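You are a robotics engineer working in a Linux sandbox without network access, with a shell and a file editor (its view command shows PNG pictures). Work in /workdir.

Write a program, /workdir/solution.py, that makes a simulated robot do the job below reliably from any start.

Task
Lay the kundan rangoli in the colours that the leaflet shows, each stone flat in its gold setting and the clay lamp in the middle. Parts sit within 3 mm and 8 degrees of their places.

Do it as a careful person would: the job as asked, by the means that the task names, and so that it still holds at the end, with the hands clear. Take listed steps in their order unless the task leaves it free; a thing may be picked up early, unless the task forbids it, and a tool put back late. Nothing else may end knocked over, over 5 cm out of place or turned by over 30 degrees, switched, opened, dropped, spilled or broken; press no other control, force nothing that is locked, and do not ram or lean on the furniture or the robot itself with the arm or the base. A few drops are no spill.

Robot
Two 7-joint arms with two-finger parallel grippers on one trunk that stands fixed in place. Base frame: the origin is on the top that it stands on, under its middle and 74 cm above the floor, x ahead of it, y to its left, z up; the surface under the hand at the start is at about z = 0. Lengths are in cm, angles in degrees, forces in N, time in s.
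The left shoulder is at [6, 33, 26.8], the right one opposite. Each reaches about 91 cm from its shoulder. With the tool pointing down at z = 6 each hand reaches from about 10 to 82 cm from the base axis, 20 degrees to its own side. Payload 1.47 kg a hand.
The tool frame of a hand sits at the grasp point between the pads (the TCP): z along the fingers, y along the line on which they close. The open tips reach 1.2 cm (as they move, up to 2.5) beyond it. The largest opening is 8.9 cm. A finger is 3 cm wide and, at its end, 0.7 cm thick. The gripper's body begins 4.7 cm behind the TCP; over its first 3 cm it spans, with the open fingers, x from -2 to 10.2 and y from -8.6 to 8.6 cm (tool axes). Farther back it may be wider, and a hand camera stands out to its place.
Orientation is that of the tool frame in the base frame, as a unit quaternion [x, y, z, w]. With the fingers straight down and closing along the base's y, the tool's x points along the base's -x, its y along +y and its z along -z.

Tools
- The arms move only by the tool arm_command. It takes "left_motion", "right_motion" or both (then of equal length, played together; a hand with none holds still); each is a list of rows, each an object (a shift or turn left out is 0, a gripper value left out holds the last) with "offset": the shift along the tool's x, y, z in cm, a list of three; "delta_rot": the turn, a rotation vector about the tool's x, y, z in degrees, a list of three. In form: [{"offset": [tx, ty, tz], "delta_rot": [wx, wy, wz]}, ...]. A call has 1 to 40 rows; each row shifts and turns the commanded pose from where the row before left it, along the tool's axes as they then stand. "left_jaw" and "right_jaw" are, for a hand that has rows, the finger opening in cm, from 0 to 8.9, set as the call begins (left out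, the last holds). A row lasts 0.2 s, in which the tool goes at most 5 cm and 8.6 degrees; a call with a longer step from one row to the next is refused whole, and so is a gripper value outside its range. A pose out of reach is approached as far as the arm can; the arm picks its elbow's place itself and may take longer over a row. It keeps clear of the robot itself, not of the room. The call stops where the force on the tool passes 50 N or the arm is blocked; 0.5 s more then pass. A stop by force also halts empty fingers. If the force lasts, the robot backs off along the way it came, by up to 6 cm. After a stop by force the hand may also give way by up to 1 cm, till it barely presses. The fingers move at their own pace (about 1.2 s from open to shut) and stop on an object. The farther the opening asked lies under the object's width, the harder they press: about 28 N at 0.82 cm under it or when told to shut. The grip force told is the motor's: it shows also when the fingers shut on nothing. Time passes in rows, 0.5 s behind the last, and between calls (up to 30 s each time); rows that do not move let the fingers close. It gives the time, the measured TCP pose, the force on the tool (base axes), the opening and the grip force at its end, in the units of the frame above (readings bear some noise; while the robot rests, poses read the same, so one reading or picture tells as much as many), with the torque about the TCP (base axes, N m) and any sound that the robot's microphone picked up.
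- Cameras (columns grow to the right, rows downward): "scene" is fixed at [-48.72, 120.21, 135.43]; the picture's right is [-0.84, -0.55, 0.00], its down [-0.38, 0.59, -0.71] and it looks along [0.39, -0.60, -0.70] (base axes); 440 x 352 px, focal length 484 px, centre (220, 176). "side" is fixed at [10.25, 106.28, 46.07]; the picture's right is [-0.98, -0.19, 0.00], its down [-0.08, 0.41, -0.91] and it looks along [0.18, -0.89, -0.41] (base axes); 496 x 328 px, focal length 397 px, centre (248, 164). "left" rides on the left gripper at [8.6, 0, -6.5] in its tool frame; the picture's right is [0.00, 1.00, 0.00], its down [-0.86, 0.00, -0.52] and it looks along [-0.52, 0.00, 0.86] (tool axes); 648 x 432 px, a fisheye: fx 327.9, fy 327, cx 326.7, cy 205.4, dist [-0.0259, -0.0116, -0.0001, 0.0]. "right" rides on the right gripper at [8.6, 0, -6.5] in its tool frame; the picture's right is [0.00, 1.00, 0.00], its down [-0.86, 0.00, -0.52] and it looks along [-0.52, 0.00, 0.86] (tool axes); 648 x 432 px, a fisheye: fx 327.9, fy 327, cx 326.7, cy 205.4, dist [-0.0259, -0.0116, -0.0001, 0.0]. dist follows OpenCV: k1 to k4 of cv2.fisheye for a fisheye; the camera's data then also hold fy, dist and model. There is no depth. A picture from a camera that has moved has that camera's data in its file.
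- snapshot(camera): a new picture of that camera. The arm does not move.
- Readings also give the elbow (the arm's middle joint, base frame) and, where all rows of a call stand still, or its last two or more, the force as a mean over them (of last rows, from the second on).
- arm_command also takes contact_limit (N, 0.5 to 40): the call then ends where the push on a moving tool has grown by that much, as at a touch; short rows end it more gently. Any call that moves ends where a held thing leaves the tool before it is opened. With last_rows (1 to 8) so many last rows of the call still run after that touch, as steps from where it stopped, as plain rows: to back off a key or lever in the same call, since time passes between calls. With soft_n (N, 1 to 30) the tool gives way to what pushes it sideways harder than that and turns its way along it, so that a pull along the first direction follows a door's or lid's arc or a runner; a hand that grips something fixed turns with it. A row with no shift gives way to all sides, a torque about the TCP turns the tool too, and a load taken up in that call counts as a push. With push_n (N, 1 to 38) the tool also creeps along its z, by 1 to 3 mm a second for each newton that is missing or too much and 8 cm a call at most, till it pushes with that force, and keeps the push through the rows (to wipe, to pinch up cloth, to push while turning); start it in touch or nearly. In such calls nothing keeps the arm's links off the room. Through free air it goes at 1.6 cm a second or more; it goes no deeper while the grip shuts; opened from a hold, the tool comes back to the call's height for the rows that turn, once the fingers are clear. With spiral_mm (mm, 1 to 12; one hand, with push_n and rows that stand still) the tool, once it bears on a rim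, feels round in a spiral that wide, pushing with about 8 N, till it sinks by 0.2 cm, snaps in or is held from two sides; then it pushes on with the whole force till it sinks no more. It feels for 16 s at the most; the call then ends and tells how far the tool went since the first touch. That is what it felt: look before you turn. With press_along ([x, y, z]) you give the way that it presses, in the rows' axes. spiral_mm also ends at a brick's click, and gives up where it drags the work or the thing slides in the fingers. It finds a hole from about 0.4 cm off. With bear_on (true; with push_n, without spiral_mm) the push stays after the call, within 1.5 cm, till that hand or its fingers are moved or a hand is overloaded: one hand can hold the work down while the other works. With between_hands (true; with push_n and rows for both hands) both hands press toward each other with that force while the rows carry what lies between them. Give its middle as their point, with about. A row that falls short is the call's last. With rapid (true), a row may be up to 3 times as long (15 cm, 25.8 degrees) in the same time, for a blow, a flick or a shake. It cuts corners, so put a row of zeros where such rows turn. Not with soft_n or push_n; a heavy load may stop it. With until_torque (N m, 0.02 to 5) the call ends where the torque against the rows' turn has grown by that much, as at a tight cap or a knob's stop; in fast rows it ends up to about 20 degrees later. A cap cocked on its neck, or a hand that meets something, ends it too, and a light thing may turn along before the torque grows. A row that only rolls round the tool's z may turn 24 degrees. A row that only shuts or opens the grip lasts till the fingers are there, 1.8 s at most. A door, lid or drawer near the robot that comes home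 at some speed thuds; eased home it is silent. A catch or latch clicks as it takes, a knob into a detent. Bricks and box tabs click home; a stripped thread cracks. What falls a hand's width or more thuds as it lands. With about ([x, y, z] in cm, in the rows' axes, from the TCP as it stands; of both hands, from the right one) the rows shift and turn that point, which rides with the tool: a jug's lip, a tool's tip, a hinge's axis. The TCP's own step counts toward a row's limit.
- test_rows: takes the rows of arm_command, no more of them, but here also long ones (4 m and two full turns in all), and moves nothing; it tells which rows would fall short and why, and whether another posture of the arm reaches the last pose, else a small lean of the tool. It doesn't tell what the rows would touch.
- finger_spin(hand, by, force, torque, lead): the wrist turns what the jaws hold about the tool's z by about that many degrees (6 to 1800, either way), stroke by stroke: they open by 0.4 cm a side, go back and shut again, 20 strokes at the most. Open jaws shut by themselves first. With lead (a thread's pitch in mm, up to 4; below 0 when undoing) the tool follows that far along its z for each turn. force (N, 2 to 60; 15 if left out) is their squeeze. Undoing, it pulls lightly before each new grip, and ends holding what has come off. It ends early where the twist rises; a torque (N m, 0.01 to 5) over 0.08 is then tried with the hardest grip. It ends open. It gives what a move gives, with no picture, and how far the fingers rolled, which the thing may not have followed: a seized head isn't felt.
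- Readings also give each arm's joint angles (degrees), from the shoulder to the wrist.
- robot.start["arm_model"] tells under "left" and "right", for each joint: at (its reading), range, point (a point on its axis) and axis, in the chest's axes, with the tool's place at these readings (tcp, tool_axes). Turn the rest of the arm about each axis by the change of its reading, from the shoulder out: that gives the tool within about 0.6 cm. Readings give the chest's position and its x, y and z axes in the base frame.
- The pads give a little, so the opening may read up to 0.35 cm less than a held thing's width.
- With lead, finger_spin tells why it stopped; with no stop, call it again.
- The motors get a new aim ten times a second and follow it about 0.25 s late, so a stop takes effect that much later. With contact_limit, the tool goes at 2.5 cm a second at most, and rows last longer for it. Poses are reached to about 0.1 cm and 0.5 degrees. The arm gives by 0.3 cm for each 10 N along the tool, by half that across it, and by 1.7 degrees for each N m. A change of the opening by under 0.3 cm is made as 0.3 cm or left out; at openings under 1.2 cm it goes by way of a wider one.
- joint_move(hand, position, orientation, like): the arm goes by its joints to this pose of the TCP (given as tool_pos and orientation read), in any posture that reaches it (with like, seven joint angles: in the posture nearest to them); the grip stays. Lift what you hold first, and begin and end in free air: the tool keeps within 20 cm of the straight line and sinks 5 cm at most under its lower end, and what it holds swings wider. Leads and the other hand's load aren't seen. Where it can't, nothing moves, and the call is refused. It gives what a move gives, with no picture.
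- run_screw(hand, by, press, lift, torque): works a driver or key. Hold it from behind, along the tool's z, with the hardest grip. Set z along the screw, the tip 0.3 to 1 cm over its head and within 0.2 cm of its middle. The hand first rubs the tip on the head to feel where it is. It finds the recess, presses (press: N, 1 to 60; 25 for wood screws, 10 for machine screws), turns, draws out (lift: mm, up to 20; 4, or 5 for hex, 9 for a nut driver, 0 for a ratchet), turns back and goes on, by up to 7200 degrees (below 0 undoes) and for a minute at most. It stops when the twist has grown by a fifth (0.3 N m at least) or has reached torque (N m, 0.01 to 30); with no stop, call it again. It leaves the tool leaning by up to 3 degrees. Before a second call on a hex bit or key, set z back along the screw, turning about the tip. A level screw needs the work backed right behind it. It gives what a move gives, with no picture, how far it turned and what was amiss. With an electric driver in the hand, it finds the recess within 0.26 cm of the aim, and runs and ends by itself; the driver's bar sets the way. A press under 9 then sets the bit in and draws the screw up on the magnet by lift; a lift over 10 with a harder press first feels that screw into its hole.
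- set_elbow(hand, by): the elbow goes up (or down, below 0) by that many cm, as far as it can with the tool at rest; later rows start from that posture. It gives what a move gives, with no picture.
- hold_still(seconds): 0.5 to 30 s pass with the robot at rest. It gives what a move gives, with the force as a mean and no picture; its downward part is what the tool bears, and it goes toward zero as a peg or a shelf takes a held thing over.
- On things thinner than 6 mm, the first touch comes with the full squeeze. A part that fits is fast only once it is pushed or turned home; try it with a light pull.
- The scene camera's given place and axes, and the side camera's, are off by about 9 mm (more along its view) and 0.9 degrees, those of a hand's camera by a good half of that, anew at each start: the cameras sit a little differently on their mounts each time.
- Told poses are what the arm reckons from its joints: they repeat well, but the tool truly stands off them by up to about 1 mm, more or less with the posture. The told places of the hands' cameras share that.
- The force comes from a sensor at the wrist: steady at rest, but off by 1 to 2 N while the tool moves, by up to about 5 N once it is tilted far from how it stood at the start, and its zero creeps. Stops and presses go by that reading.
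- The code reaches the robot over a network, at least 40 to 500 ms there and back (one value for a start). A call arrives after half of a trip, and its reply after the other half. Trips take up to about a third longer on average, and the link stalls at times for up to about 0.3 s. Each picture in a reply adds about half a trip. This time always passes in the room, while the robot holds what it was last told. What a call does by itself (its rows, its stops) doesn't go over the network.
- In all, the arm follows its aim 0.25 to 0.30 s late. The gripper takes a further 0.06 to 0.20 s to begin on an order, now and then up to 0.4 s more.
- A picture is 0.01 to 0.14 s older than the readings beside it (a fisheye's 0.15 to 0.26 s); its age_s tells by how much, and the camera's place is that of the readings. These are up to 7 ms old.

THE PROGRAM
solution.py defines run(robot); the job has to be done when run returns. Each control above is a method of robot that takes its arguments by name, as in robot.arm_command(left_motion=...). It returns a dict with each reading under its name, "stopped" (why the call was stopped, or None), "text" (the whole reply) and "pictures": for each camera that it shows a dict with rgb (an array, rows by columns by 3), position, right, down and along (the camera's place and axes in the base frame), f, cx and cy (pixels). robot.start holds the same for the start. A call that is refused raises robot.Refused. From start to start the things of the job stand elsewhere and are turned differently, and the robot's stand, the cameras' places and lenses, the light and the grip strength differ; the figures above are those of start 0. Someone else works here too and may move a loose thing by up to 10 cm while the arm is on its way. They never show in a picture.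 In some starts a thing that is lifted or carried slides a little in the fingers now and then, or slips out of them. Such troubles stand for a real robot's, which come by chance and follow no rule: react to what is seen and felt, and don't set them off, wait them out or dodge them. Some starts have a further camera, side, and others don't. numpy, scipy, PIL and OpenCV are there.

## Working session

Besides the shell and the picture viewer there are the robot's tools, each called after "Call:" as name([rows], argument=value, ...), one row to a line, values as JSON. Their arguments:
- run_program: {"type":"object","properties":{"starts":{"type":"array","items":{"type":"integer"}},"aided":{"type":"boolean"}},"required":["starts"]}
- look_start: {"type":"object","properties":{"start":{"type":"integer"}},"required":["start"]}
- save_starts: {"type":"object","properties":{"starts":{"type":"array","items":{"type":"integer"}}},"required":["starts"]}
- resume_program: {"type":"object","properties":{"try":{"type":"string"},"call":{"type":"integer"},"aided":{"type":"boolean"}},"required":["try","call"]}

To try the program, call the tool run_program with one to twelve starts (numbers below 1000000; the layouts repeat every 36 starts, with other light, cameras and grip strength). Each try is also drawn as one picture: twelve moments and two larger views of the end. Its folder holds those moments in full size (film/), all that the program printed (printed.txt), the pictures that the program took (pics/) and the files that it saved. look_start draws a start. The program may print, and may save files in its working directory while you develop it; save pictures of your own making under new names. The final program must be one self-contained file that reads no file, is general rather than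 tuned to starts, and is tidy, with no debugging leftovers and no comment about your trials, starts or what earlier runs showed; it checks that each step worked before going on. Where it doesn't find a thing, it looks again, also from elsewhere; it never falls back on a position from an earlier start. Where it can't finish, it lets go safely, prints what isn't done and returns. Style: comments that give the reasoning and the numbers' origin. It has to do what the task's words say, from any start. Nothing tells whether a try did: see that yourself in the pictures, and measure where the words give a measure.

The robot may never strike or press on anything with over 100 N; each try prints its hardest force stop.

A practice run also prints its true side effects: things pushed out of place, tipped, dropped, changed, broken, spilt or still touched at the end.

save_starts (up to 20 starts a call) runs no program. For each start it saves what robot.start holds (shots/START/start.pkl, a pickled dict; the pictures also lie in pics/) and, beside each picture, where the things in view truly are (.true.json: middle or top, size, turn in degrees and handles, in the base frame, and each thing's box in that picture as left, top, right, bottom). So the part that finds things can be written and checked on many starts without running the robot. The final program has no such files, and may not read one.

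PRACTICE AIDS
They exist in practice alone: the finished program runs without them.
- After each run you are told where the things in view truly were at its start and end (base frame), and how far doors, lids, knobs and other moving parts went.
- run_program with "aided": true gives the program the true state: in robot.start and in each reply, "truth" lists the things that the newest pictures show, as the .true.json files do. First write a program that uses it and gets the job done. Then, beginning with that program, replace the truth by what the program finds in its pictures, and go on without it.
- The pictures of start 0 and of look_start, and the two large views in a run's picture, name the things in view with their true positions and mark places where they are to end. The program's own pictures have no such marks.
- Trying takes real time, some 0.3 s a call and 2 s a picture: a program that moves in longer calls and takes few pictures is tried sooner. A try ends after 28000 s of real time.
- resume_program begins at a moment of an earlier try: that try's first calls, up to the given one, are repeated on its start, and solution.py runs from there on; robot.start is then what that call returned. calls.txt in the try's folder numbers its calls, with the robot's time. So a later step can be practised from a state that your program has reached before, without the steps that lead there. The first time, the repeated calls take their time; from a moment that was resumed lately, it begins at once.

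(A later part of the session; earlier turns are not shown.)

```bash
                continue
            part = min(known, key=lambda part: np.linalg.norm(part.place - place))
            part.sightings += 1
            if distance < part.seen_from or (distance < 28 and np.linalg.norm(part.place - place) > 1.6 and not part.setting):
                part.place, part.seen_from, part.pose = place, distance, None
        self.parts = [part for part in self.parts if part.setting or not self.gone(part, view)]

    def gone(self, part, view):
        """Whether a view from close by shows bare ground where the part was."""
        pixels = view.project(part.place + np.pad(regular(9, 0.6), ((0, 0), (0, 1))))
        if np.linalg.norm(part.place - view.eye) > 30 or not view.holds(pixels, 20).all() or pixels[:, 1].max() > 230:
            return False  # from that row down, the fingers may hide it
        bare = hue_and_saturation(view.sample(pixels[None]))[1].max() < 0.24
        return bare and self.room.in_sight(view.eye, part.place)

    def loose(self, tint):
        return [part for part in self.parts if part.tint == tint and not part.setting]

    def free_settings(self, tint):
        taken = [part.setting for part in self.parts]
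        return [setting for setting in self.settings if setting.tint == tint and setting not in taken]

    def search(self, tint, around):
        """Looks the table over from nearer, outward from a point, till a part of the tint shows."""
        x, y = self.room.plate[:2, 3]
        spots = np.array([(a, b) for a in np.arange(x + 24, x - 42, -19) for b in np.arange(y - 58, y + 60, 22)])
        for spot in sorted(spots, key=lambda spot: np.linalg.norm(spot - around[:2])):
            if self.loose(tint):
                return
            for hand in self.hands_for(spot):
                if self.look_down(hand, spot, 27):
                    break

    def hands_for(self, place):
        """Both hands, first the one on whose side a place is; in the middle, the one at work."""
        return sorted(HANDS, key=lambda hand: place[1] * (-1 if hand == "left" else 1) - 12 * (hand == self.hand))

    # ----- One part -----

    def examine(self, part):
        """Measures a part's pose, and its neighbours', from two or more close views."""
        views = []
        for hand in self.hands_for(part.place):
            for _ in range(4):
                eyes = np.vstack([eyes_round(part.place, 10.5, 15.5), eyes_round(part.place, 12, 21)])
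                for view in views:
                    eyes = eyes[unit(eyes - part.place) @ unit(view.eye - part.place) < np.cos(np.radians(42))]
                view = self.arms.look_at(hand, part.place, eyes[:12] if len(eyes) > 17 else eyes)
                view = view or self.arms.look_at(hand, part.place, eyes)
                if view is None:
                    break
                self.hand = hand
                views.append(view)
                self.note(view)
                if part not in self.parts:
                    raise Setback(f"the {part.tint} {part.shape.name} is no longer where it was")
                if len(views) > 1 and self.measure(part, views[-3:]):
                    for other in self.parts:
                        if other.pose is None and np.linalg.norm(other.place - part.place) < 8:
                            self.measure(other, views[-3:])
                    return views[-3:]
        self.parts.remove(part)
        raise Setback(f"what was taken for a {part.tint} {part.shape.name} does not fit one")

    def measure(self, part, views):
        pose, flat, score = lying_pose(views, part.tint, part.place, self.room)
        if score > 0.5:
            part.lies_at(pose, flat)
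        return score > 0.5

    def others(self, part):
        return [other for other in self.parts if other is not part]

    def plan_grasp(self, part):
        """(hand, grasp, posture over it, whether the part can go straight into a setting)."""
        for straight in (True, False)[not part.flat:]:
            grasps = grasps_of(part, self.room, self.others(part), straight)
            if not straight:
                grasps = [grasp._replace(cost=grasp.cost + righting(part.shape, self.in_hand(part, grasp))[1])
                          for grasp in grasps]
                grasps = sorted((grasp for grasp in grasps if grasp.cost < 500), key=lambda grasp: grasp.cost)
            # One grasp for each turn of the tool is enough; the others differ by millimetres.
            grasps = list({grasp.tool[:3, :3].round(2).tobytes(): grasp for grasp in grasps[::-1]}.values())
            if straight:
                grasps = [grasp for grasp in grasps if len(self.placings(part, self.in_hand(part, grasp))[0])]
            plans = []
            for rank, hand in enumerate(self.hands_for(part.place)):
                if not plans or plans[0][0] > 90:
                    plan = self.reach_grasp(hand, part, list(grasps), straight)
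                    plans += [(plan[0] + 20 * rank, hand, *plan[1:], straight)] if plan else []
            if plans:
                return min(plans, key=lambda plan: plan[0])[1:]
        raise Setback(f"no free grasp on the {part.tint} {part.shape.name}")

    def reach_grasp(self, hand, part, grasps, straight):
        while grasps:
            space = self.arms.space(hand, max(grasp.opening for grasp in grasps))
            chains = from_above(space, np.array([grasp.tool for grasp in grasps]), np.array([grasp.above for grasp in grasps]))
            costs = np.array([grasp.cost for grasp in grasps]) + self.arms.rng.random(len(grasps)) * 15 * part.setbacks
            best = self.arms.posture_for(hand, chains, costs, space)
            if best is None:
                return None
            grasp = grasps.pop(best[1])
            if not straight or self.plan_placing(hand, part, self.in_hand(part, grasp), best[2]):
                return best[0], grasp, best[2]
        return None

    @staticmethod
    def in_hand(part, grasp):
        return squared_up(part.shape, grasp.flat, inverse(grasp.tool) @ part.pose)

    def placings(self, part, held):
        """Tool poses that put the held part into a free setting with room for the fingers: the
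        poses, their costs, and for each the setting and the part's pose on the plate."""
        options = [(setting, pose) for setting in self.free_settings(part.tint) for pose in setting.poses(np.eye(4))]
        tools = self.room.plate @ np.array([pose for _, pose in options]) @ inverse(held)
        ground, parts = hand_room(tools, [part.shape.width + 0.7], self.room, self.others(part))
        good = np.flatnonzero((ground > -0.05) & (parts > 0.3))
        return tools[good], 20 * np.maximum(1.2 - parts[good], 0), [options[k] for k in good]

    def plan_placing(self, hand, part, held, start=None):
        tools, costs, options = self.placings(part, held)
        space = self.arms.space(hand, part.shape.width, load_of(part.shape, held))
        best = self.arms.posture_for(hand, from_above(space, tools), costs, space, start)
        return best and (best[2], *options[best[1]])

    def refit(self, part, views):
        """Refines a lying part's pose with one more view; it must still be where it was."""
        pose, _ = fit_outline(views, part.tint, part.pose, resting(self.room, part.shape, part.flat), (5, 3, 2.5))
        check, score = fit_outline(views[-1:], part.tint, pose, resting(self.room, part.shape, part.flat), (4, 2.5))
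        if score < 0.4 or np.linalg.norm(centre_of(part.shape, check) - part.place) > 0.4:
            part.pose = None
            raise Setback(f"the {part.tint} {part.shape.name} is not where it was measured")
        part.lies_at(pose, part.flat)

    def take(self, part, views, hand, grasp, posture):
        arms, shape = self.arms, part.shape
        on_part = inverse(part.pose) @ grasp.tool
        views = views if hand == self.hand else []
        self.hand = hand
        arms.travel(hand, posture)
        views.append(arms.look(hand))
        try:
            self.refit(part, views)
        finally:
            self.note(views[-1])
        goal = part.pose @ on_part
        if hand_room(goal[None], [grasp.opening], self.room, self.others(part))[1] < 0:
            raise Setback("something has come to lie in the fingers' way")
        if arms.space(hand, grasp.opening).of_arm(follow(hand, arms.joints(hand), goal)[0]) < -1.0:
            raise Setback("the arm's posture leaves no room to go down")
        # Sideways first, so that the fingers come down in line with the part.
        start = views[-1].tool
        over = shifted(goal, grasp.above * ((start[:3, 3] - goal[:3, 3]) @ grasp.above - 0.5))
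        stopped = arms.command(hand, rows_between(start, over, 0.3) + rows_between(over, goal, 0.45),
                               grasp.opening, contact_limit=6)
        views.append(arms.look(hand))
        if stopped or np.linalg.norm(views[-1].tool[:3, 3] - goal[:3, 3]) > 0.3:
            part.pose = None
            raise Setback(f"the fingers did not get down to the {part.tint} {shape.name}")
        self.refit(part, views)
        held = squared_up(shape, grasp.flat, inverse(views[-1].tool) @ part.pose)
        self.parts.remove(part)
        self.hold(part, held)
        # 0.9 cm under the part's width gives the full squeeze, and shows if it is lost.
        arms.rise(hand, shape.width - 0.9)
        self.check_hold()

    def hold(self, part, held):
        self.held = part and (part, held)
        self.arms.load[self.hand] = part and load_of(part.shape, held)

    def check_hold(self):
        """The pads give by up to 0.35 cm; empty, they close by 0.9 cm."""
        part = self.held[0]
        if self.arms.opening(self.hand) < part.shape.width - 0.65:
            self.hold(None, None)
            raise Setback(f"the {part.tint} {part.shape.name} is not in the fingers")

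    def let_go(self, pose, flat):
        """Opens a little, rises, and lists the part as lying at the pose."""
        part = self.held[0]
        self.hold(None, None)
        part.lies_at(pose, flat)
        self.parts.append(part)
        self.arms.rise(self.hand, self.arms.opening(self.hand) + 1.0)

    def look_at_held(self):
        """A view, after which the held part's pose in the hand is up to date."""
        self.check_hold()
        part, held = self.held
        view = self.arms.look(self.hand)
        pose, score = held_pose(view, part.tint, held)
        if score < 0.55:
            slid, better = held_pose(view, part.tint, held, slid=True)
            if better > score + 0.12:
                pose, score = slid, better
        if score < 0.3:
            raise Setback(f"the {part.tint} {part.shape.name} does not sit in the fingers as it should")
        self.hold(part, pose)
        return view

    def put_aside(self):
        """Puts the held part down on a free spot of the mat, as upright as the wrist allows."""
        arms, hand, (part, held) = self.arms, self.hand, self.held
        x0, x1, y0, y1 = self.room.mat
        pitch, _ = righting(part.shape, held)
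        for _ in range(4):
            self.check_hold()
            spots = np.array([(x, y, MAT_TOP) for x in np.arange(x0 + 4.5, x1 - 4.4, 2.2) for y in np.arange(y0 + 4.5, y1 - 4.4, 2.0)])
            free = np.min([np.linalg.norm(spots - self.room.plate[:3, 3], axis=1) - PLATE_RADIUS,
                           *[other.distance(spots + UP) for other in self.parts]], 0)
            costs = 12 * np.maximum(6 - free, 0) + 0.3 * np.linalg.norm(spots - arms.tool(hand)[:3, 3], axis=1) + 0.2 * np.abs(spots[:, 1])
            costs[free < part.shape.radius + 0.7] = np.inf
            order = np.argsort(costs)[:min(40, np.isfinite(costs).sum())]
            turns = pointing_down(np.zeros(3), np.arange(0, 360, 30), pitch)
            corners = carry(turns @ held, part.shape.corners)
            foot = np.concatenate([corners[..., :2].mean(1), corners[..., 2:].min(1)], 1)
            tools = frame(turns[:, :3, :3], spots[order, None] - foot).reshape(-1, 4, 4)
            costs = np.repeat(costs[order], len(turns))
            good = hand_room(tools, [part.shape.width + 1.0], self.room, self.parts)[1] > 0.8
            space = arms.space(hand)
            best = arms.posture_for(hand, from_above(space, tools[good]), costs[good], space)
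            if best is None:
                pitch /= 2
                continue
            goal = tools[good][best[1]]
            arms.travel(hand, best[2])
            self.check_hold()
            self.note(arms.look(hand))
            body = carry(goal @ held, part.shape.corners)
            if all(other.distance(body).min() > 0.4 for other in self.parts):
                break
        else:
            raise Setback("no free spot on the mat")
        # The part may have slid by a centimetre, so the last two are felt.
        near = shifted(goal, 2 * UP)
        arms.command(hand, rows_between(arms.tool(hand), near, 0.5) + rows_between(near, shifted(goal, -0.5 * UP), 0.16),
                     contact_limit=3)
        self.let_go(arms.tool(hand) @ held, False)
        part.pose, part.seen_from = None, 40.0

    def lay(self):
        """Carries the held part to a free setting, lines it up there and lowers it in."""
        arms, hand, part = self.arms, self.hand, self.held[0]
        self.look_at_held()
        plan = self.plan_placing(hand, part, self.held[1])
        if not plan:
            raise Setback("no setting can be reached with this grasp")
        posture, setting, on_plate = plan
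        arms.travel(hand, posture)
        for _ in range(7):
            view = self.look_at_held()
            plate = plate_in_view(view, self.room.plate)
            if plate is None:
                raise Setback("the plate's dots are not where they were")
            goal = plate @ on_plate @ inverse(self.held[1])
            hover = shifted(goal, HOVER * UP)
            body = carry(self.held[1], part.shape.corners)
            miss = carry(view.tool, body) - carry(hover, body)
            if np.abs(miss[:, :2]).max() < 0.12 and np.abs(miss[:, 2]).max() < 0.3:
                break
            if hand_room(goal[None], [], self.room, [])[0] < -0.2:
                raise Setback("the part has slid too far for the fingers to clear the rim")
            if arms.line(hand, hover, view.tool, stride=0.5, contact_limit=4):
                raise Setback("something is in the way over the setting")
        else:
            raise Setback("the part does not come to stand over its setting")
        arms.command(hand, rows_between(view.tool, hover, 0.3) + rows_between(hover, shifted(goal, -0.3 * UP), 0.1), contact_limit=3)
        view = self.look_at_held()
        height = (view.tool @ self.held[1])[2, 3] - plate[2, 3]
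        if height > RIM_HEIGHT / 2:
            raise Setback(f"the {part.tint} {part.shape.name} stands on the rim")
        self.let_go(plate @ on_plate, True)
        part.setting = setting
        self.check_laid(part, [arms.look(hand)])

    def check_laid(self, part, views):
        pass

    def handle(self, part):
        views = self.examine(part)
        hand, grasp, posture, straight = self.plan_grasp(part)
        self.take(part, views, hand, grasp, posture)
        if straight:
            self.lay()
        else:
            self.put_aside()

    def recover(self):
        """After a setback: whatever is still held goes onto the mat, and the hand comes up."""
        if self.held:
            self.put_aside()
        self.arms.rise(self.hand)

    # ----- The steps -----

    def do_step(self, shape):
        tints = [tint for tint in SHAPE_OF if SHAPE_OF[tint] is shape]
        for _ in range(10 + 4 * sum(setting.shape is shape for setting in self.settings)):
            wanted = [tint for tint in tints if self.free_settings(tint)]
            if not wanted:
                return
            here = self.arms.tool(self.hand)[:3, 3]
            parts = [part for tint in wanted for part in self.loose(tint)]
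            part = min(parts, default=None, key=lambda part: 60 * part.setbacks + 30 * (part.sightings < 2)
                       + 40 * (self.hands_for(part.place)[0] != self.hand) + np.linalg.norm(part.place - here))
            try:
                if part:
                    self.handle(part)
                else:
                    self.search(wanted[0], here)
                    if not self.loose(wanted[0]):
                        tints.remove(wanted[0])
            except Setback as setback:
                print("Trying again:", setback)
                if part:
                    part.setbacks += 1
                try:
                    self.recover()
                except Setback as setback:
                    print("Trying again:", setback)


def run(robot):
    job = Job(robot)
    try:
        job.prepare()
        for shape, _, _ in STEPS:
            job.do_step(shape)
        for hand in (job.hand, other_than(job.hand)):
            job.arms.park(hand)
    except Setback as setback:
        print("Not done:", setback)
E
./build.sh; python3 -c "import sys; sys.path.insert(0,'dev'); import lib"
```

```text
(no output)
```

```bash
cd /workdir && cat build.sh && wc -l src/*.py && cat src/p1_kin.py src/p2_room.py
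```

```text
#!/bin/bash
cd /workdir; cat src/p*.py > dev/lib.py
[ "$1" = sol ] && cp dev/lib.py solution.py
[ "$1" = dbg ] && cat dev/lib.py dev/hooks.py > solution.py
true
  188 src/p1_kin.py
  240 src/p2_room.py
   94 src/p3_view.py
  261 src/p4_parts.py
  196 src/p5_plate.py
  166 src/p6_arms.py
  158 src/p7_grasp.py
  429 src/p8_job.py
 1732 total
import time
from collections import namedtuple
from functools import cache, cached_property
from itertools import product

import cv2
import numpy as np
from scipy.spatial import ConvexHull
from scipy.spatial.transform import Rotation

HANDS = ("left", "right")
UP = np.array([0.0, 0.0, 1.0])


def other_than(hand):
    return HANDS[1 - HANDS.index(hand)]


def unit(v):
    v = np.asarray(v, float)
    return v / np.linalg.norm(v, axis=-1, keepdims=True)


def turn(axis, degrees):
    """Rotation matrices about the x, y or z axis; degrees may be an array."""
    a = np.radians(np.asarray(degrees, float))
    i = "xyz".index(axis)
    j, k = (i + 1) % 3, (i + 2) % 3
    R = np.zeros(a.shape + (3, 3))
    R[..., i, i] = 1
    R[..., j, j] = R[..., k, k] = np.cos(a)
    R[..., k, j] = np.sin(a)
    R[..., j, k] = -np.sin(a)
    return R


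def frame(R=np.eye(3), p=(0, 0, 0)):
    """4 x 4 poses from rotations and places; either may be a stack."""
    R, p = np.asarray(R, float), np.asarray(p, float)
    T = np.zeros(np.broadcast_shapes(R.shape[:-2], p.shape[:-1]) + (4, 4))
    T[..., :3, :3], T[..., :3, 3], T[..., 3, 3] = R, p, 1
    return T


def inverse(T):
    R = np.swapaxes(T[..., :3, :3], -1, -2)
    return frame(R, -(R @ T[..., :3, 3:])[..., 0])


def carry(T, points):
    """Points (n, 3) given in the frames T, in the frame that T is given in."""
    return points @ np.swapaxes(T[..., :3, :3], -1, -2) + T[..., None, :3, 3]


def shifted(T, by):
    T = np.array(T)
    T[..., :3, 3] += by
    return T


def twist(x):
    """Pose from a shift (cm) and a rotation vector (degrees)."""
    return frame(Rotation.from_rotvec(x[3:6], degrees=True).as_matrix(), x[:3])


def angle_of(R):
    return np.degrees(np.arccos(np.clip((np.trace(R[..., :3, :3], axis1=-2, axis2=-1) - 1) / 2, -1, 1)))


def tilt_of(T):
    return np.degrees(np.arccos(np.clip(T[..., 2, 2], -1, 1)))


def wrap(degrees, period=360.0):
    return (degrees + period / 2) % period - period / 2


def pointing_down(p, yaw=0.0, pitch=0.0):
    """Tool pose with the fingers down. At yaw 0 the camera is on the robot's side; a positive
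    pitch lowers the camera and turns its view toward the vertical."""
    return frame(turn("z", yaw) @ np.diag([-1.0, 1, -1]) @ turn("y", pitch), p)


# ---------------------------------------------------------------------------------------------
# Kinematics. The figures are arm_model's, turned back to all joints at zero (arm straight up),
# from the right shoulder. The left arm is the right one's mirror image at equal readings.
# ---------------------------------------------------------------------------------------------
SHOULDER = np.array([6.0, -33.0, 26.8])
ELBOW = np.array([5.25, 0, 29.3])
WRIST = np.array([-2.5, 0, 63.55])
FLANGE = np.array([-10.1, 0, 73.25])
TOOL_AT_ZERO = frame(np.diag([-1.0, -1, 1]), [-10.1, 0, 88.23])
PIVOTS = [np.zeros(3)] * 3 + [ELBOW, WRIST, WRIST, FLANGE]
Q_MIN = np.array([-175.0, -116, -175, -3, -175, -95, -175])
Q_MAX = np.array([175.0, 118, 175, 181, 175, 178, 175])
MIRROR = np.diag([1.0, -1, 1, 1])


def mirrored(hand, T):
    return MIRROR @ T @ MIRROR if hand == "left" else T


def joint_frame(j, degrees):
    R = turn("zy"[j % 2], degrees)
    return frame(R, PIVOTS[j] - R @ PIVOTS[j])


def link_frames(q):
    """Frames of the right arm's column, its seven links and its tool, for readings (..., 7)."""
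    q = np.asarray(q, float)
    frames = [frame(p=np.broadcast_to(SHOULDER, q.shape[:-1] + (3,)))]
    for j in range(7):
        frames.append(frames[-1] @ joint_frame(j, q[..., j]))
    return frames + [frames[-1] @ TOOL_AT_ZERO]


def tool_pose(hand, q):
    return mirrored(hand, link_frames(q)[-1])


def postures(hand, poses, step=10.0):
    """Joint angles that reach the tool poses (n, 4, 4), and the index of the pose of each.

    The last joint is stepped through its range. That fixes the wrist; its distance from the
    shoulder fixes the elbow, and the arm's swivel follows from joints 5 and 6 being square."""
    q7 = np.arange(-170.0, 170.1, step)
    link6 = (mirrored(hand, poses) @ inverse(TOOL_AT_ZERO))[:, None] @ joint_frame(6, -q7)
    index = np.repeat(np.arange(len(poses)), len(q7))
    q7, link6 = np.tile(q7, len(poses)), link6.reshape(-1, 4, 4)
    reach = link6[:, :3, :3] @ WRIST + link6[:, :3, 3] - SHOULDER
    upper, fore = np.linalg.norm(ELBOW), np.linalg.norm(WRIST - ELBOW)
    bend = ((reach ** 2).sum(1) - upper ** 2 - fore ** 2) / (2 * upper * fore)
    straight = np.arctan2(ELBOW[0], ELBOW[2]) - np.arctan2(*(WRIST - ELBOW)[::2])
    q4 = np.degrees(np.arccos(np.clip(bend, -1, 1)) + straight)
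    R4 = turn("y", q4)
    line, line0 = unit(reach), unit(ELBOW + R4 @ (WRIST - ELBOW))
    square0 = np.cross([0, 1.0, 0], line0)
    axis6 = link6[:, :3, 1]
    along = (axis6 * line).sum(1)
    across = np.sqrt(np.maximum(1 - along ** 2, 1e-9))
    e1 = (axis6 - along[:, None] * line) / across[:, None]
    cos = -along * (R4[:, :, 2] * line0).sum(1) / (across * (R4[:, :, 2] * square0).sum(1))
    exists = (np.abs(bend) < 1) & (np.abs(cos) < 1)
    sin = np.sqrt(np.maximum(1 - cos ** 2, 0))
    found = []
    for swivel in (1, -1):
        square = cos[:, None] * e1 + swivel * sin[:, None] * np.cross(line, e1)
        R3 = (np.stack([line, square, np.cross(line, square)], 2)
              @ np.stack([line0, square0, np.cross(line0, square0)], 1))
        R56 = np.swapaxes(R3 @ R4, 1, 2) @ link6[:, :3, :3]
        q5 = np.degrees(np.arctan2(-R56[:, 0, 1], R56[:, 1, 1]))
        q6 = np.degrees(np.arctan2(-R56[:, 2, 0], R56[:, 2, 2]))
        for s in (1, -1):
            q1 = np.degrees(np.arctan2(s * R3[:, 1, 2], s * R3[:, 0, 2]))
            q3 = np.degrees(np.arctan2(s * R3[:, 2, 1], -s * R3[:, 2, 0]))
            found.append(np.stack([q1, s * tilt_of(R3), q3, q4, q5, q6, q7], 1))
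    q = np.concatenate(found)
    keep = np.tile(exists, 4) & (joint_slack(q) > 0)
    return q[keep], np.tile(index, 4)[keep]


def joint_slack(q):
    return np.minimum(q - Q_MIN, Q_MAX - q).min(-1)


def follow(hand, q, poses):
    """Where the joints (n, 7) go when the tool moves on to poses close by with the least joint
    motion, as it does under arm_command. Also returns how far (cm) each pose is missed."""
    goal, q = mirrored(hand, poses), np.array(q, float)
    lever = 20.0  # cm of miss that one radian of turn counts for
    for _ in range(7):
        frames = link_frames(q)
        tool = frames[-1]
        spin = Rotation.from_matrix(goal[..., :3, :3] @ np.swapaxes(tool[..., :3, :3], -1, -2))
        miss = np.concatenate([goal[..., :3, 3] - tool[..., :3, 3], lever * spin.as_rotvec()], -1)
        size = np.linalg.norm(miss, axis=-1)
        if size.max() < 0.02:
            break
        columns = []
        for j in range(7):
            axis = frames[j][..., :3, 2 - j % 2]
            arm = tool[..., :3, 3] - carry(frames[j], PIVOTS[j][None])[..., 0, :]
            columns.append(np.concatenate([np.cross(axis, arm), lever * axis], -1))
        J = np.stack(columns, -1)
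        Jt = np.swapaxes(J, -1, -2)
        miss *= np.minimum(1, 4 / np.maximum(size, 1e-9))[..., None]
        q += np.degrees(Jt @ np.linalg.solve(J @ Jt + 0.3 * np.eye(6), miss[..., None]))[..., 0]
    return q, size


# ---------------------------------------------------------------------------------------------
# Shapes of the robot and the room, as balls and distance functions. The robot keeps clear only
# of itself, and the wall on the right is within reach of the elbow.
# ---------------------------------------------------------------------------------------------
def balls(capsules, spacing=0.8):
    """Rows (x, y, z, radius) along capsules (end, end, radius), spaced by a share of the radius."""
    rows = []
    for a, b, r in capsules:
        n = int(np.ceil(np.linalg.norm(np.subtract(b, a)) / (spacing * r))) + 1
        rows += [(*p, r) for p in np.linspace(a, b, n)]
    return np.array(rows)


# Outlines of the links as the cameras show them, in the frame of the arm straight up.
LINK_BALLS = [balls(c) for c in (
    [((0, 0, -24), (0, 0, -12), 4.7), ((-7, -1.5, -24), (-7, 1.5, -24), 2.0)],
    [((0, 0, -8.5), (0, 0, 0), 4.7), ((0, 3.5, 0), (0, 6, 0), 4.8)],
    [((0, 8.5, 0), (0, 8.5, 12), 4.8), ((0, 5, 12), (0, 0, 12), 4.8), ((0, 0, 15), (0, 0, 18), 4.5)],
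    [((1.5, 0, 21), (5.25, 0, 29.3), 4.5), ((5.25, -3, 29.3), (5.25, -6, 29.3), 4.4)],
    [((5.25, -8, 29.3), (-2.5, -8, 39), 4.3), ((-2.5, -4, 39), (-2.5, 0, 39.5), 4.4),
     ((-2.5, 0, 43), (-2.5, 0, 46), 4.1)],
    [((-2.5, 0, 49), (-2.5, 0, 51), 4.0), ((-2.5, -3, 54), (-2.5, -6.5, 63.55), 3.7)],
    [((-2.5, -3.5, 63.55), (-2.5, 2, 63.55), 4.0), ((-6, 0, 63.55), (-6, 0, 63.55), 4.0),
     ((-10.1, 0, 62), (-10.1, 0, 71), 4.1)],
)]
LINK_OF_BALL = np.concatenate([[k] * len(b) for k, b in enumerate(LINK_BALLS)])
LINK_RADII = np.concatenate([b[:, 3] for b in LINK_BALLS])
# The camera mast between the arms: foot, bracket, pole.
MAST_BALLS = balls([((0, 0, 0), (0, 0, 5), 4.5), ((6, 0, 10), (-8, 0, 10), 3.0),
                    ((0, 0, 12), (-17, 0, 80), 2.5), ((-12, 0, 92), (0, 0, 100), 7.0)])
WIDEST = 8.9
FINGER_WIDTH = 3.0


def tip_reach(opening):
    """How far the finger tips stand beyond the TCP: they swing on 5.5 cm links."""
    return 2.5 - 5.5 + np.sqrt(5.5 ** 2 - (opening / 2 - 0.9) ** 2)


def body_balls(opening):
    """The gripper behind its fingers, in the tool frame: wrist, housing, camera and knuckles."""
    parts = [((0, 0, -10), (0, 0, -15), 4.2), ((0, -4, -16), (0, 4, -16), 1.8),
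             ((-4.2, 0, -9), (-4.2, 0, -12), 1.8), ((0, -3.5, -7), (0, 3.5, -7), 2.3),
             ((9.3, 0, -7.8), (9.3, 0, -7.8), 2.3), ((8, 0, -9), (3.7, 0, -12), 1.1)]
    for s in (1, -1):
        knuckle = (0, s * (4.8 + opening / 3), -3.45 - 0.35 * opening)
        parts += [((0, s * (opening / 2 + 1.3), tip_reach(opening) - 5.2), knuckle, 1.3),
                  (knuckle, (0, s * 4.5, -9), 1.3)]
    return balls(parts, 1.0)


def finger_points(opening):
    """Points on the last 3 cm of both fingers, which thicken from 0.7 cm at their ends."""
    across = np.linspace(-FINGER_WIDTH / 2, FINGER_WIDTH / 2, 7)
    return np.array([(x, s * (opening / 2 + out), tip_reach(opening) - up) for x in across for s in (1, -1)
                     for out, up in ((0, 0), (0.7, 0), (0, 1), (0.85, 1), (1.0, 2), (1.15, 3))])


def hand_balls(opening):
    y, z = opening / 2, tip_reach(opening)
    fingers = [((x, s * (y + 0.4), z - 0.6), (x, s * (y + 0.7), z - 4), 0.9) for x in (-0.9, 0.9) for s in (1, -1)]
    return np.vstack([body_balls(opening), balls(fingers, 1.3)])


def arm_points(hand, q):
    """Centres of the link balls, and the tool's pose, in the base frame."""
    frames = link_frames(q)
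    points = np.concatenate([carry(T, b[:, :3]) for T, b in zip(frames, LINK_BALLS)], -2)
    return points * ([1, -1, 1] if hand == "left" else 1), mirrored(hand, frames[-1])


def gaps(points, radii, others, other_radii):
    """Smallest gap from each ball (..., n) to the other balls (..., m)."""
    square = ((points ** 2).sum(-1)[..., None] + (others ** 2).sum(-1)[..., None, :]
              - 2 * points @ np.swapaxes(others, -1, -2))
    return (np.sqrt(np.maximum(square, 0)) - other_radii).min(-1) - radii


def outside(excess):
    """Distance to a box or wedge, from the distances to its faces (last axis)."""
    return np.linalg.norm(np.maximum(excess, 0), axis=-1) + np.minimum(excess.max(-1), 0)


def to_cylinder(P, centre, radius, top):
    return outside(np.stack([np.linalg.norm(P[..., :2] - centre, axis=-1) - radius, P[..., 2] - top], -1))


# Measured by touch and with the calibrated hand cameras.
LEAFLET_SLOPE = np.radians(60.0)
LEAFLET_SIZE = (42.0, 29.7)  # A3
MAT_TOP = 0.9
PLATE_TOP, PLATE_RADIUS = 1.86, 14.5
RIM_HEIGHT = 0.4  # of the gold settings


class Room:
    """The plate and what stands round it, all square to the robot's base. The offsets from the
    plate only tell where to look: each is measured before the work begins."""

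    def __init__(self, plate):
        self.plate = plate
        x, y = plate[:2, 3]
        self.right_wall, self.front_wall = y - 69.0, x + 38.5
        self.leaflet_foot = np.array([x + 18.4, y])  # the middle of the sheet's lower edge
        self.mat = [x - 15.5, x + 16.5, y - 41.0, y + 41.0]  # x from, x to, y from, y to

    def to_walls(self, P):
        return np.minimum(P[..., 1] - self.right_wall, self.front_wall - P[..., 0])

    def to_leaflet(self, P):
        """The sheet and the prop behind it, taken as one wedge up to the wall."""
        x, y, z = P[..., 0] - self.leaflet_foot[0], P[..., 1] - self.leaflet_foot[1], P[..., 2]
        face = np.maximum(z * np.cos(LEAFLET_SLOPE) - x * np.sin(LEAFLET_SLOPE),
                          z - LEAFLET_SIZE[1] * np.sin(LEAFLET_SLOPE) - 0.5)
        return outside(np.stack([face, np.abs(y) - LEAFLET_SIZE[0] / 2], -1))

    def to_mat(self, P):
        x0, x1, y0, y1 = self.mat
        return outside(np.stack([np.abs(P[..., 0] - (x0 + x1) / 2) - (x1 - x0) / 2,
                                 np.abs(P[..., 1] - (y0 + y1) / 2) - (y1 - y0) / 2,
                                 P[..., 2] - MAT_TOP], -1))

    def to_ground(self, P, rims=RIM_HEIGHT):
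        """Distance to whatever a part can lie on: table, mat, plate and the arms' flanges."""
        return np.minimum.reduce([
            P[..., 2], self.to_mat(P), to_cylinder(P, self.plate[:2, 3], PLATE_RADIUS, PLATE_TOP + rims),
            to_cylinder(np.abs(P), np.abs(SHOULDER[:2]), 6.3, 1.2)])

    def level_at(self, place):
        """Height of the ground under a point."""
        if np.linalg.norm(place[:2] - self.plate[:2, 3]) < PLATE_RADIUS:
            return PLATE_TOP
        return MAT_TOP if self.to_mat(place * [1, 1, 0]) < 0 else 0.0

    def in_sight(self, eyes, target):
        """Whether neither the leaflet nor the mast nor an arm's column hides the target."""
        P = np.linspace(eyes, np.broadcast_to(target, eyes.shape), 24, axis=-2)
        clear = np.minimum.reduce([self.to_leaflet(P), gaps(P, 0, MAST_BALLS[:, :3], MAST_BALLS[:, 3]),
                                   to_cylinder(np.abs(P), np.abs(SHOULDER[:2]), 4.7, 30)])
        return clear.min(-1) > np.minimum(2.0, clear[..., -1] - 0.3)


OVER_PARTS = 6.5  # 1.8 cm over the highest thing, the lamp's wick on the plate


class Space:
    """Clearance of one arm while the other stands still. Each figure has its safety margin taken
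    off, so that anything over 0 is free. load: a ball round what the hand holds, or None."""

    def __init__(self, room, hand, other_q, opening, load=None):
        self.room, self.hand = room, hand
        self.gripper = hand_balls(opening) if load is None else np.vstack([hand_balls(opening), load])
        points, tool = arm_points(other_than(hand), other_q)
        wide = hand_balls(WIDEST)
        self.others = np.vstack([points, carry(tool, wide[:, :3])])
        self.other_radii = np.concatenate([LINK_RADII, wide[:, 3]])

    def headroom(self, tools):
        """How far the whole hand is over whatever lies on the table."""
        return (carry(tools, self.gripper[:, :3])[..., 2] - self.gripper[:, 3]).min(-1) - OVER_PARTS

    def of_hand(self, tools):
        P, r = carry(tools, self.gripper[:, :3]), self.gripper[:, 3]
        return np.minimum.reduce([
            self.room.to_walls(P) - r - 2.0, self.room.to_leaflet(P) - r - 0.7,
            gaps(P, r, MAST_BALLS[:, :3], MAST_BALLS[:, 3]) - 0.7,
            gaps(P, r, self.others, self.other_radii) - 1.5]).min(-1)

    def of_arm(self, q):
        points, tools = arm_points(self.hand, q)

        def links(first, last):
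            pick = (LINK_OF_BALL >= first) & (LINK_OF_BALL <= last)
            return points[..., pick, :], LINK_RADII[pick]
        P, r = links(1, 6)
        distances = [self.room.to_walls(P) - r - 3.0, self.room.to_leaflet(P) - r - 2.0,
                     P[..., 2] - r - OVER_PARTS, gaps(P, r, MAST_BALLS[:, :3], MAST_BALLS[:, 3]) - 2.0,
                     gaps(P, r, self.others, self.other_radii) - 3.0,
                     gaps(*links(5, 6), *links(0, 2)) - 0.5, gaps(*links(4, 4), *links(0, 1)) - 0.5,
                     gaps(carry(tools, self.gripper[:, :3]), self.gripper[:, 3], *links(0, 4)) - 0.7]
        return np.minimum(np.concatenate(distances, -1).min(-1), self.of_hand(tools))

    def passable(self, a, b, floor):
        q = np.linspace(a, b, int((np.abs(b - a) * JOINT_LEVERS).sum() / 170) + 3)  # steps of 3 cm
        return self.headroom(tool_pose(self.hand, q)).min() >= 0 and self.of_arm(q).min() >= floor

    def route(self, start, goal, rng):
        """Postures to go through, straight, or over a raised middle, or by two trees grown together."""
        # An end that is itself inside a margin may be left or reached at that clearance.
        floor = min(0.0, self.of_arm(np.array([start, goal])).min() - 0.2)
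        if self.passable(start, goal, floor):
            return [goal]
        for lift in (2, 5, 10, 18):
            middle = (start + goal) / 2
            ends = tool_pose(self.hand, np.array([start, goal]))
            over = tool_pose(self.hand, middle)
            over[2, 3] = ends[:, 2, 3].mean() + lift
            middle = follow(self.hand, middle, over)[0]
            if joint_slack(middle) > 5 and self.passable(start, middle, floor) and self.passable(middle, goal, floor):
                return [middle, goal]
        trees = [[[start]], [[goal]]]
        for attempt in range(600):
            grown, other = trees[attempt % 2], trees[1 - attempt % 2]
            spread = 8 + attempt / 5
            aim = start + rng.random() * (goal - start) + rng.normal(0, spread, 7)
            branch = min(grown, key=lambda path: effort(path[-1], aim))
            step = branch[-1] + (aim - branch[-1]) * min(1, 60 / effort(branch[-1], aim))
            step = np.clip(step, Q_MIN + 8, Q_MAX - 8)
            if not self.passable(branch[-1], step, floor):
                continue
            grown.append(branch + [step])
            meeting = min(other, key=lambda path: effort(path[-1], step))
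            if self.passable(step, meeting[-1], floor):
                path = grown[-1] + meeting[::-1]
                return self.shortened(path if attempt % 2 == 0 else path[::-1], floor)
        return None

    def shortened(self, path, floor):
        kept, i = [], 0
        while i < len(path) - 1:
            i = next(j for j in range(len(path) - 1, i, -1)
                     if j == i + 1 or self.passable(path[i], path[j], floor))
            kept.append(path[i])
        return kept


# How far (cm) each joint is from the farthest thing that it swings, roughly.
JOINT_LEVERS = np.array([60.0, 60, 50, 50, 28, 28, 10])


def effort(a, b):
    return np.sqrt((((b - a) * JOINT_LEVERS / 60) ** 2).sum(-1))


def awkwardness(q):
    """Cost of a posture: best with the elbow up and bent, the wrist straight and no joint near its end."""
    return (25 * (1 - np.cos(np.radians(q[..., 1]))) + np.abs(q[..., 2]) / 8 + np.abs(q[..., 4]) / 8
            + np.maximum(55 - q[..., 3], 0) / 2 + 2 * np.maximum(15 - joint_slack(q), 0))
```

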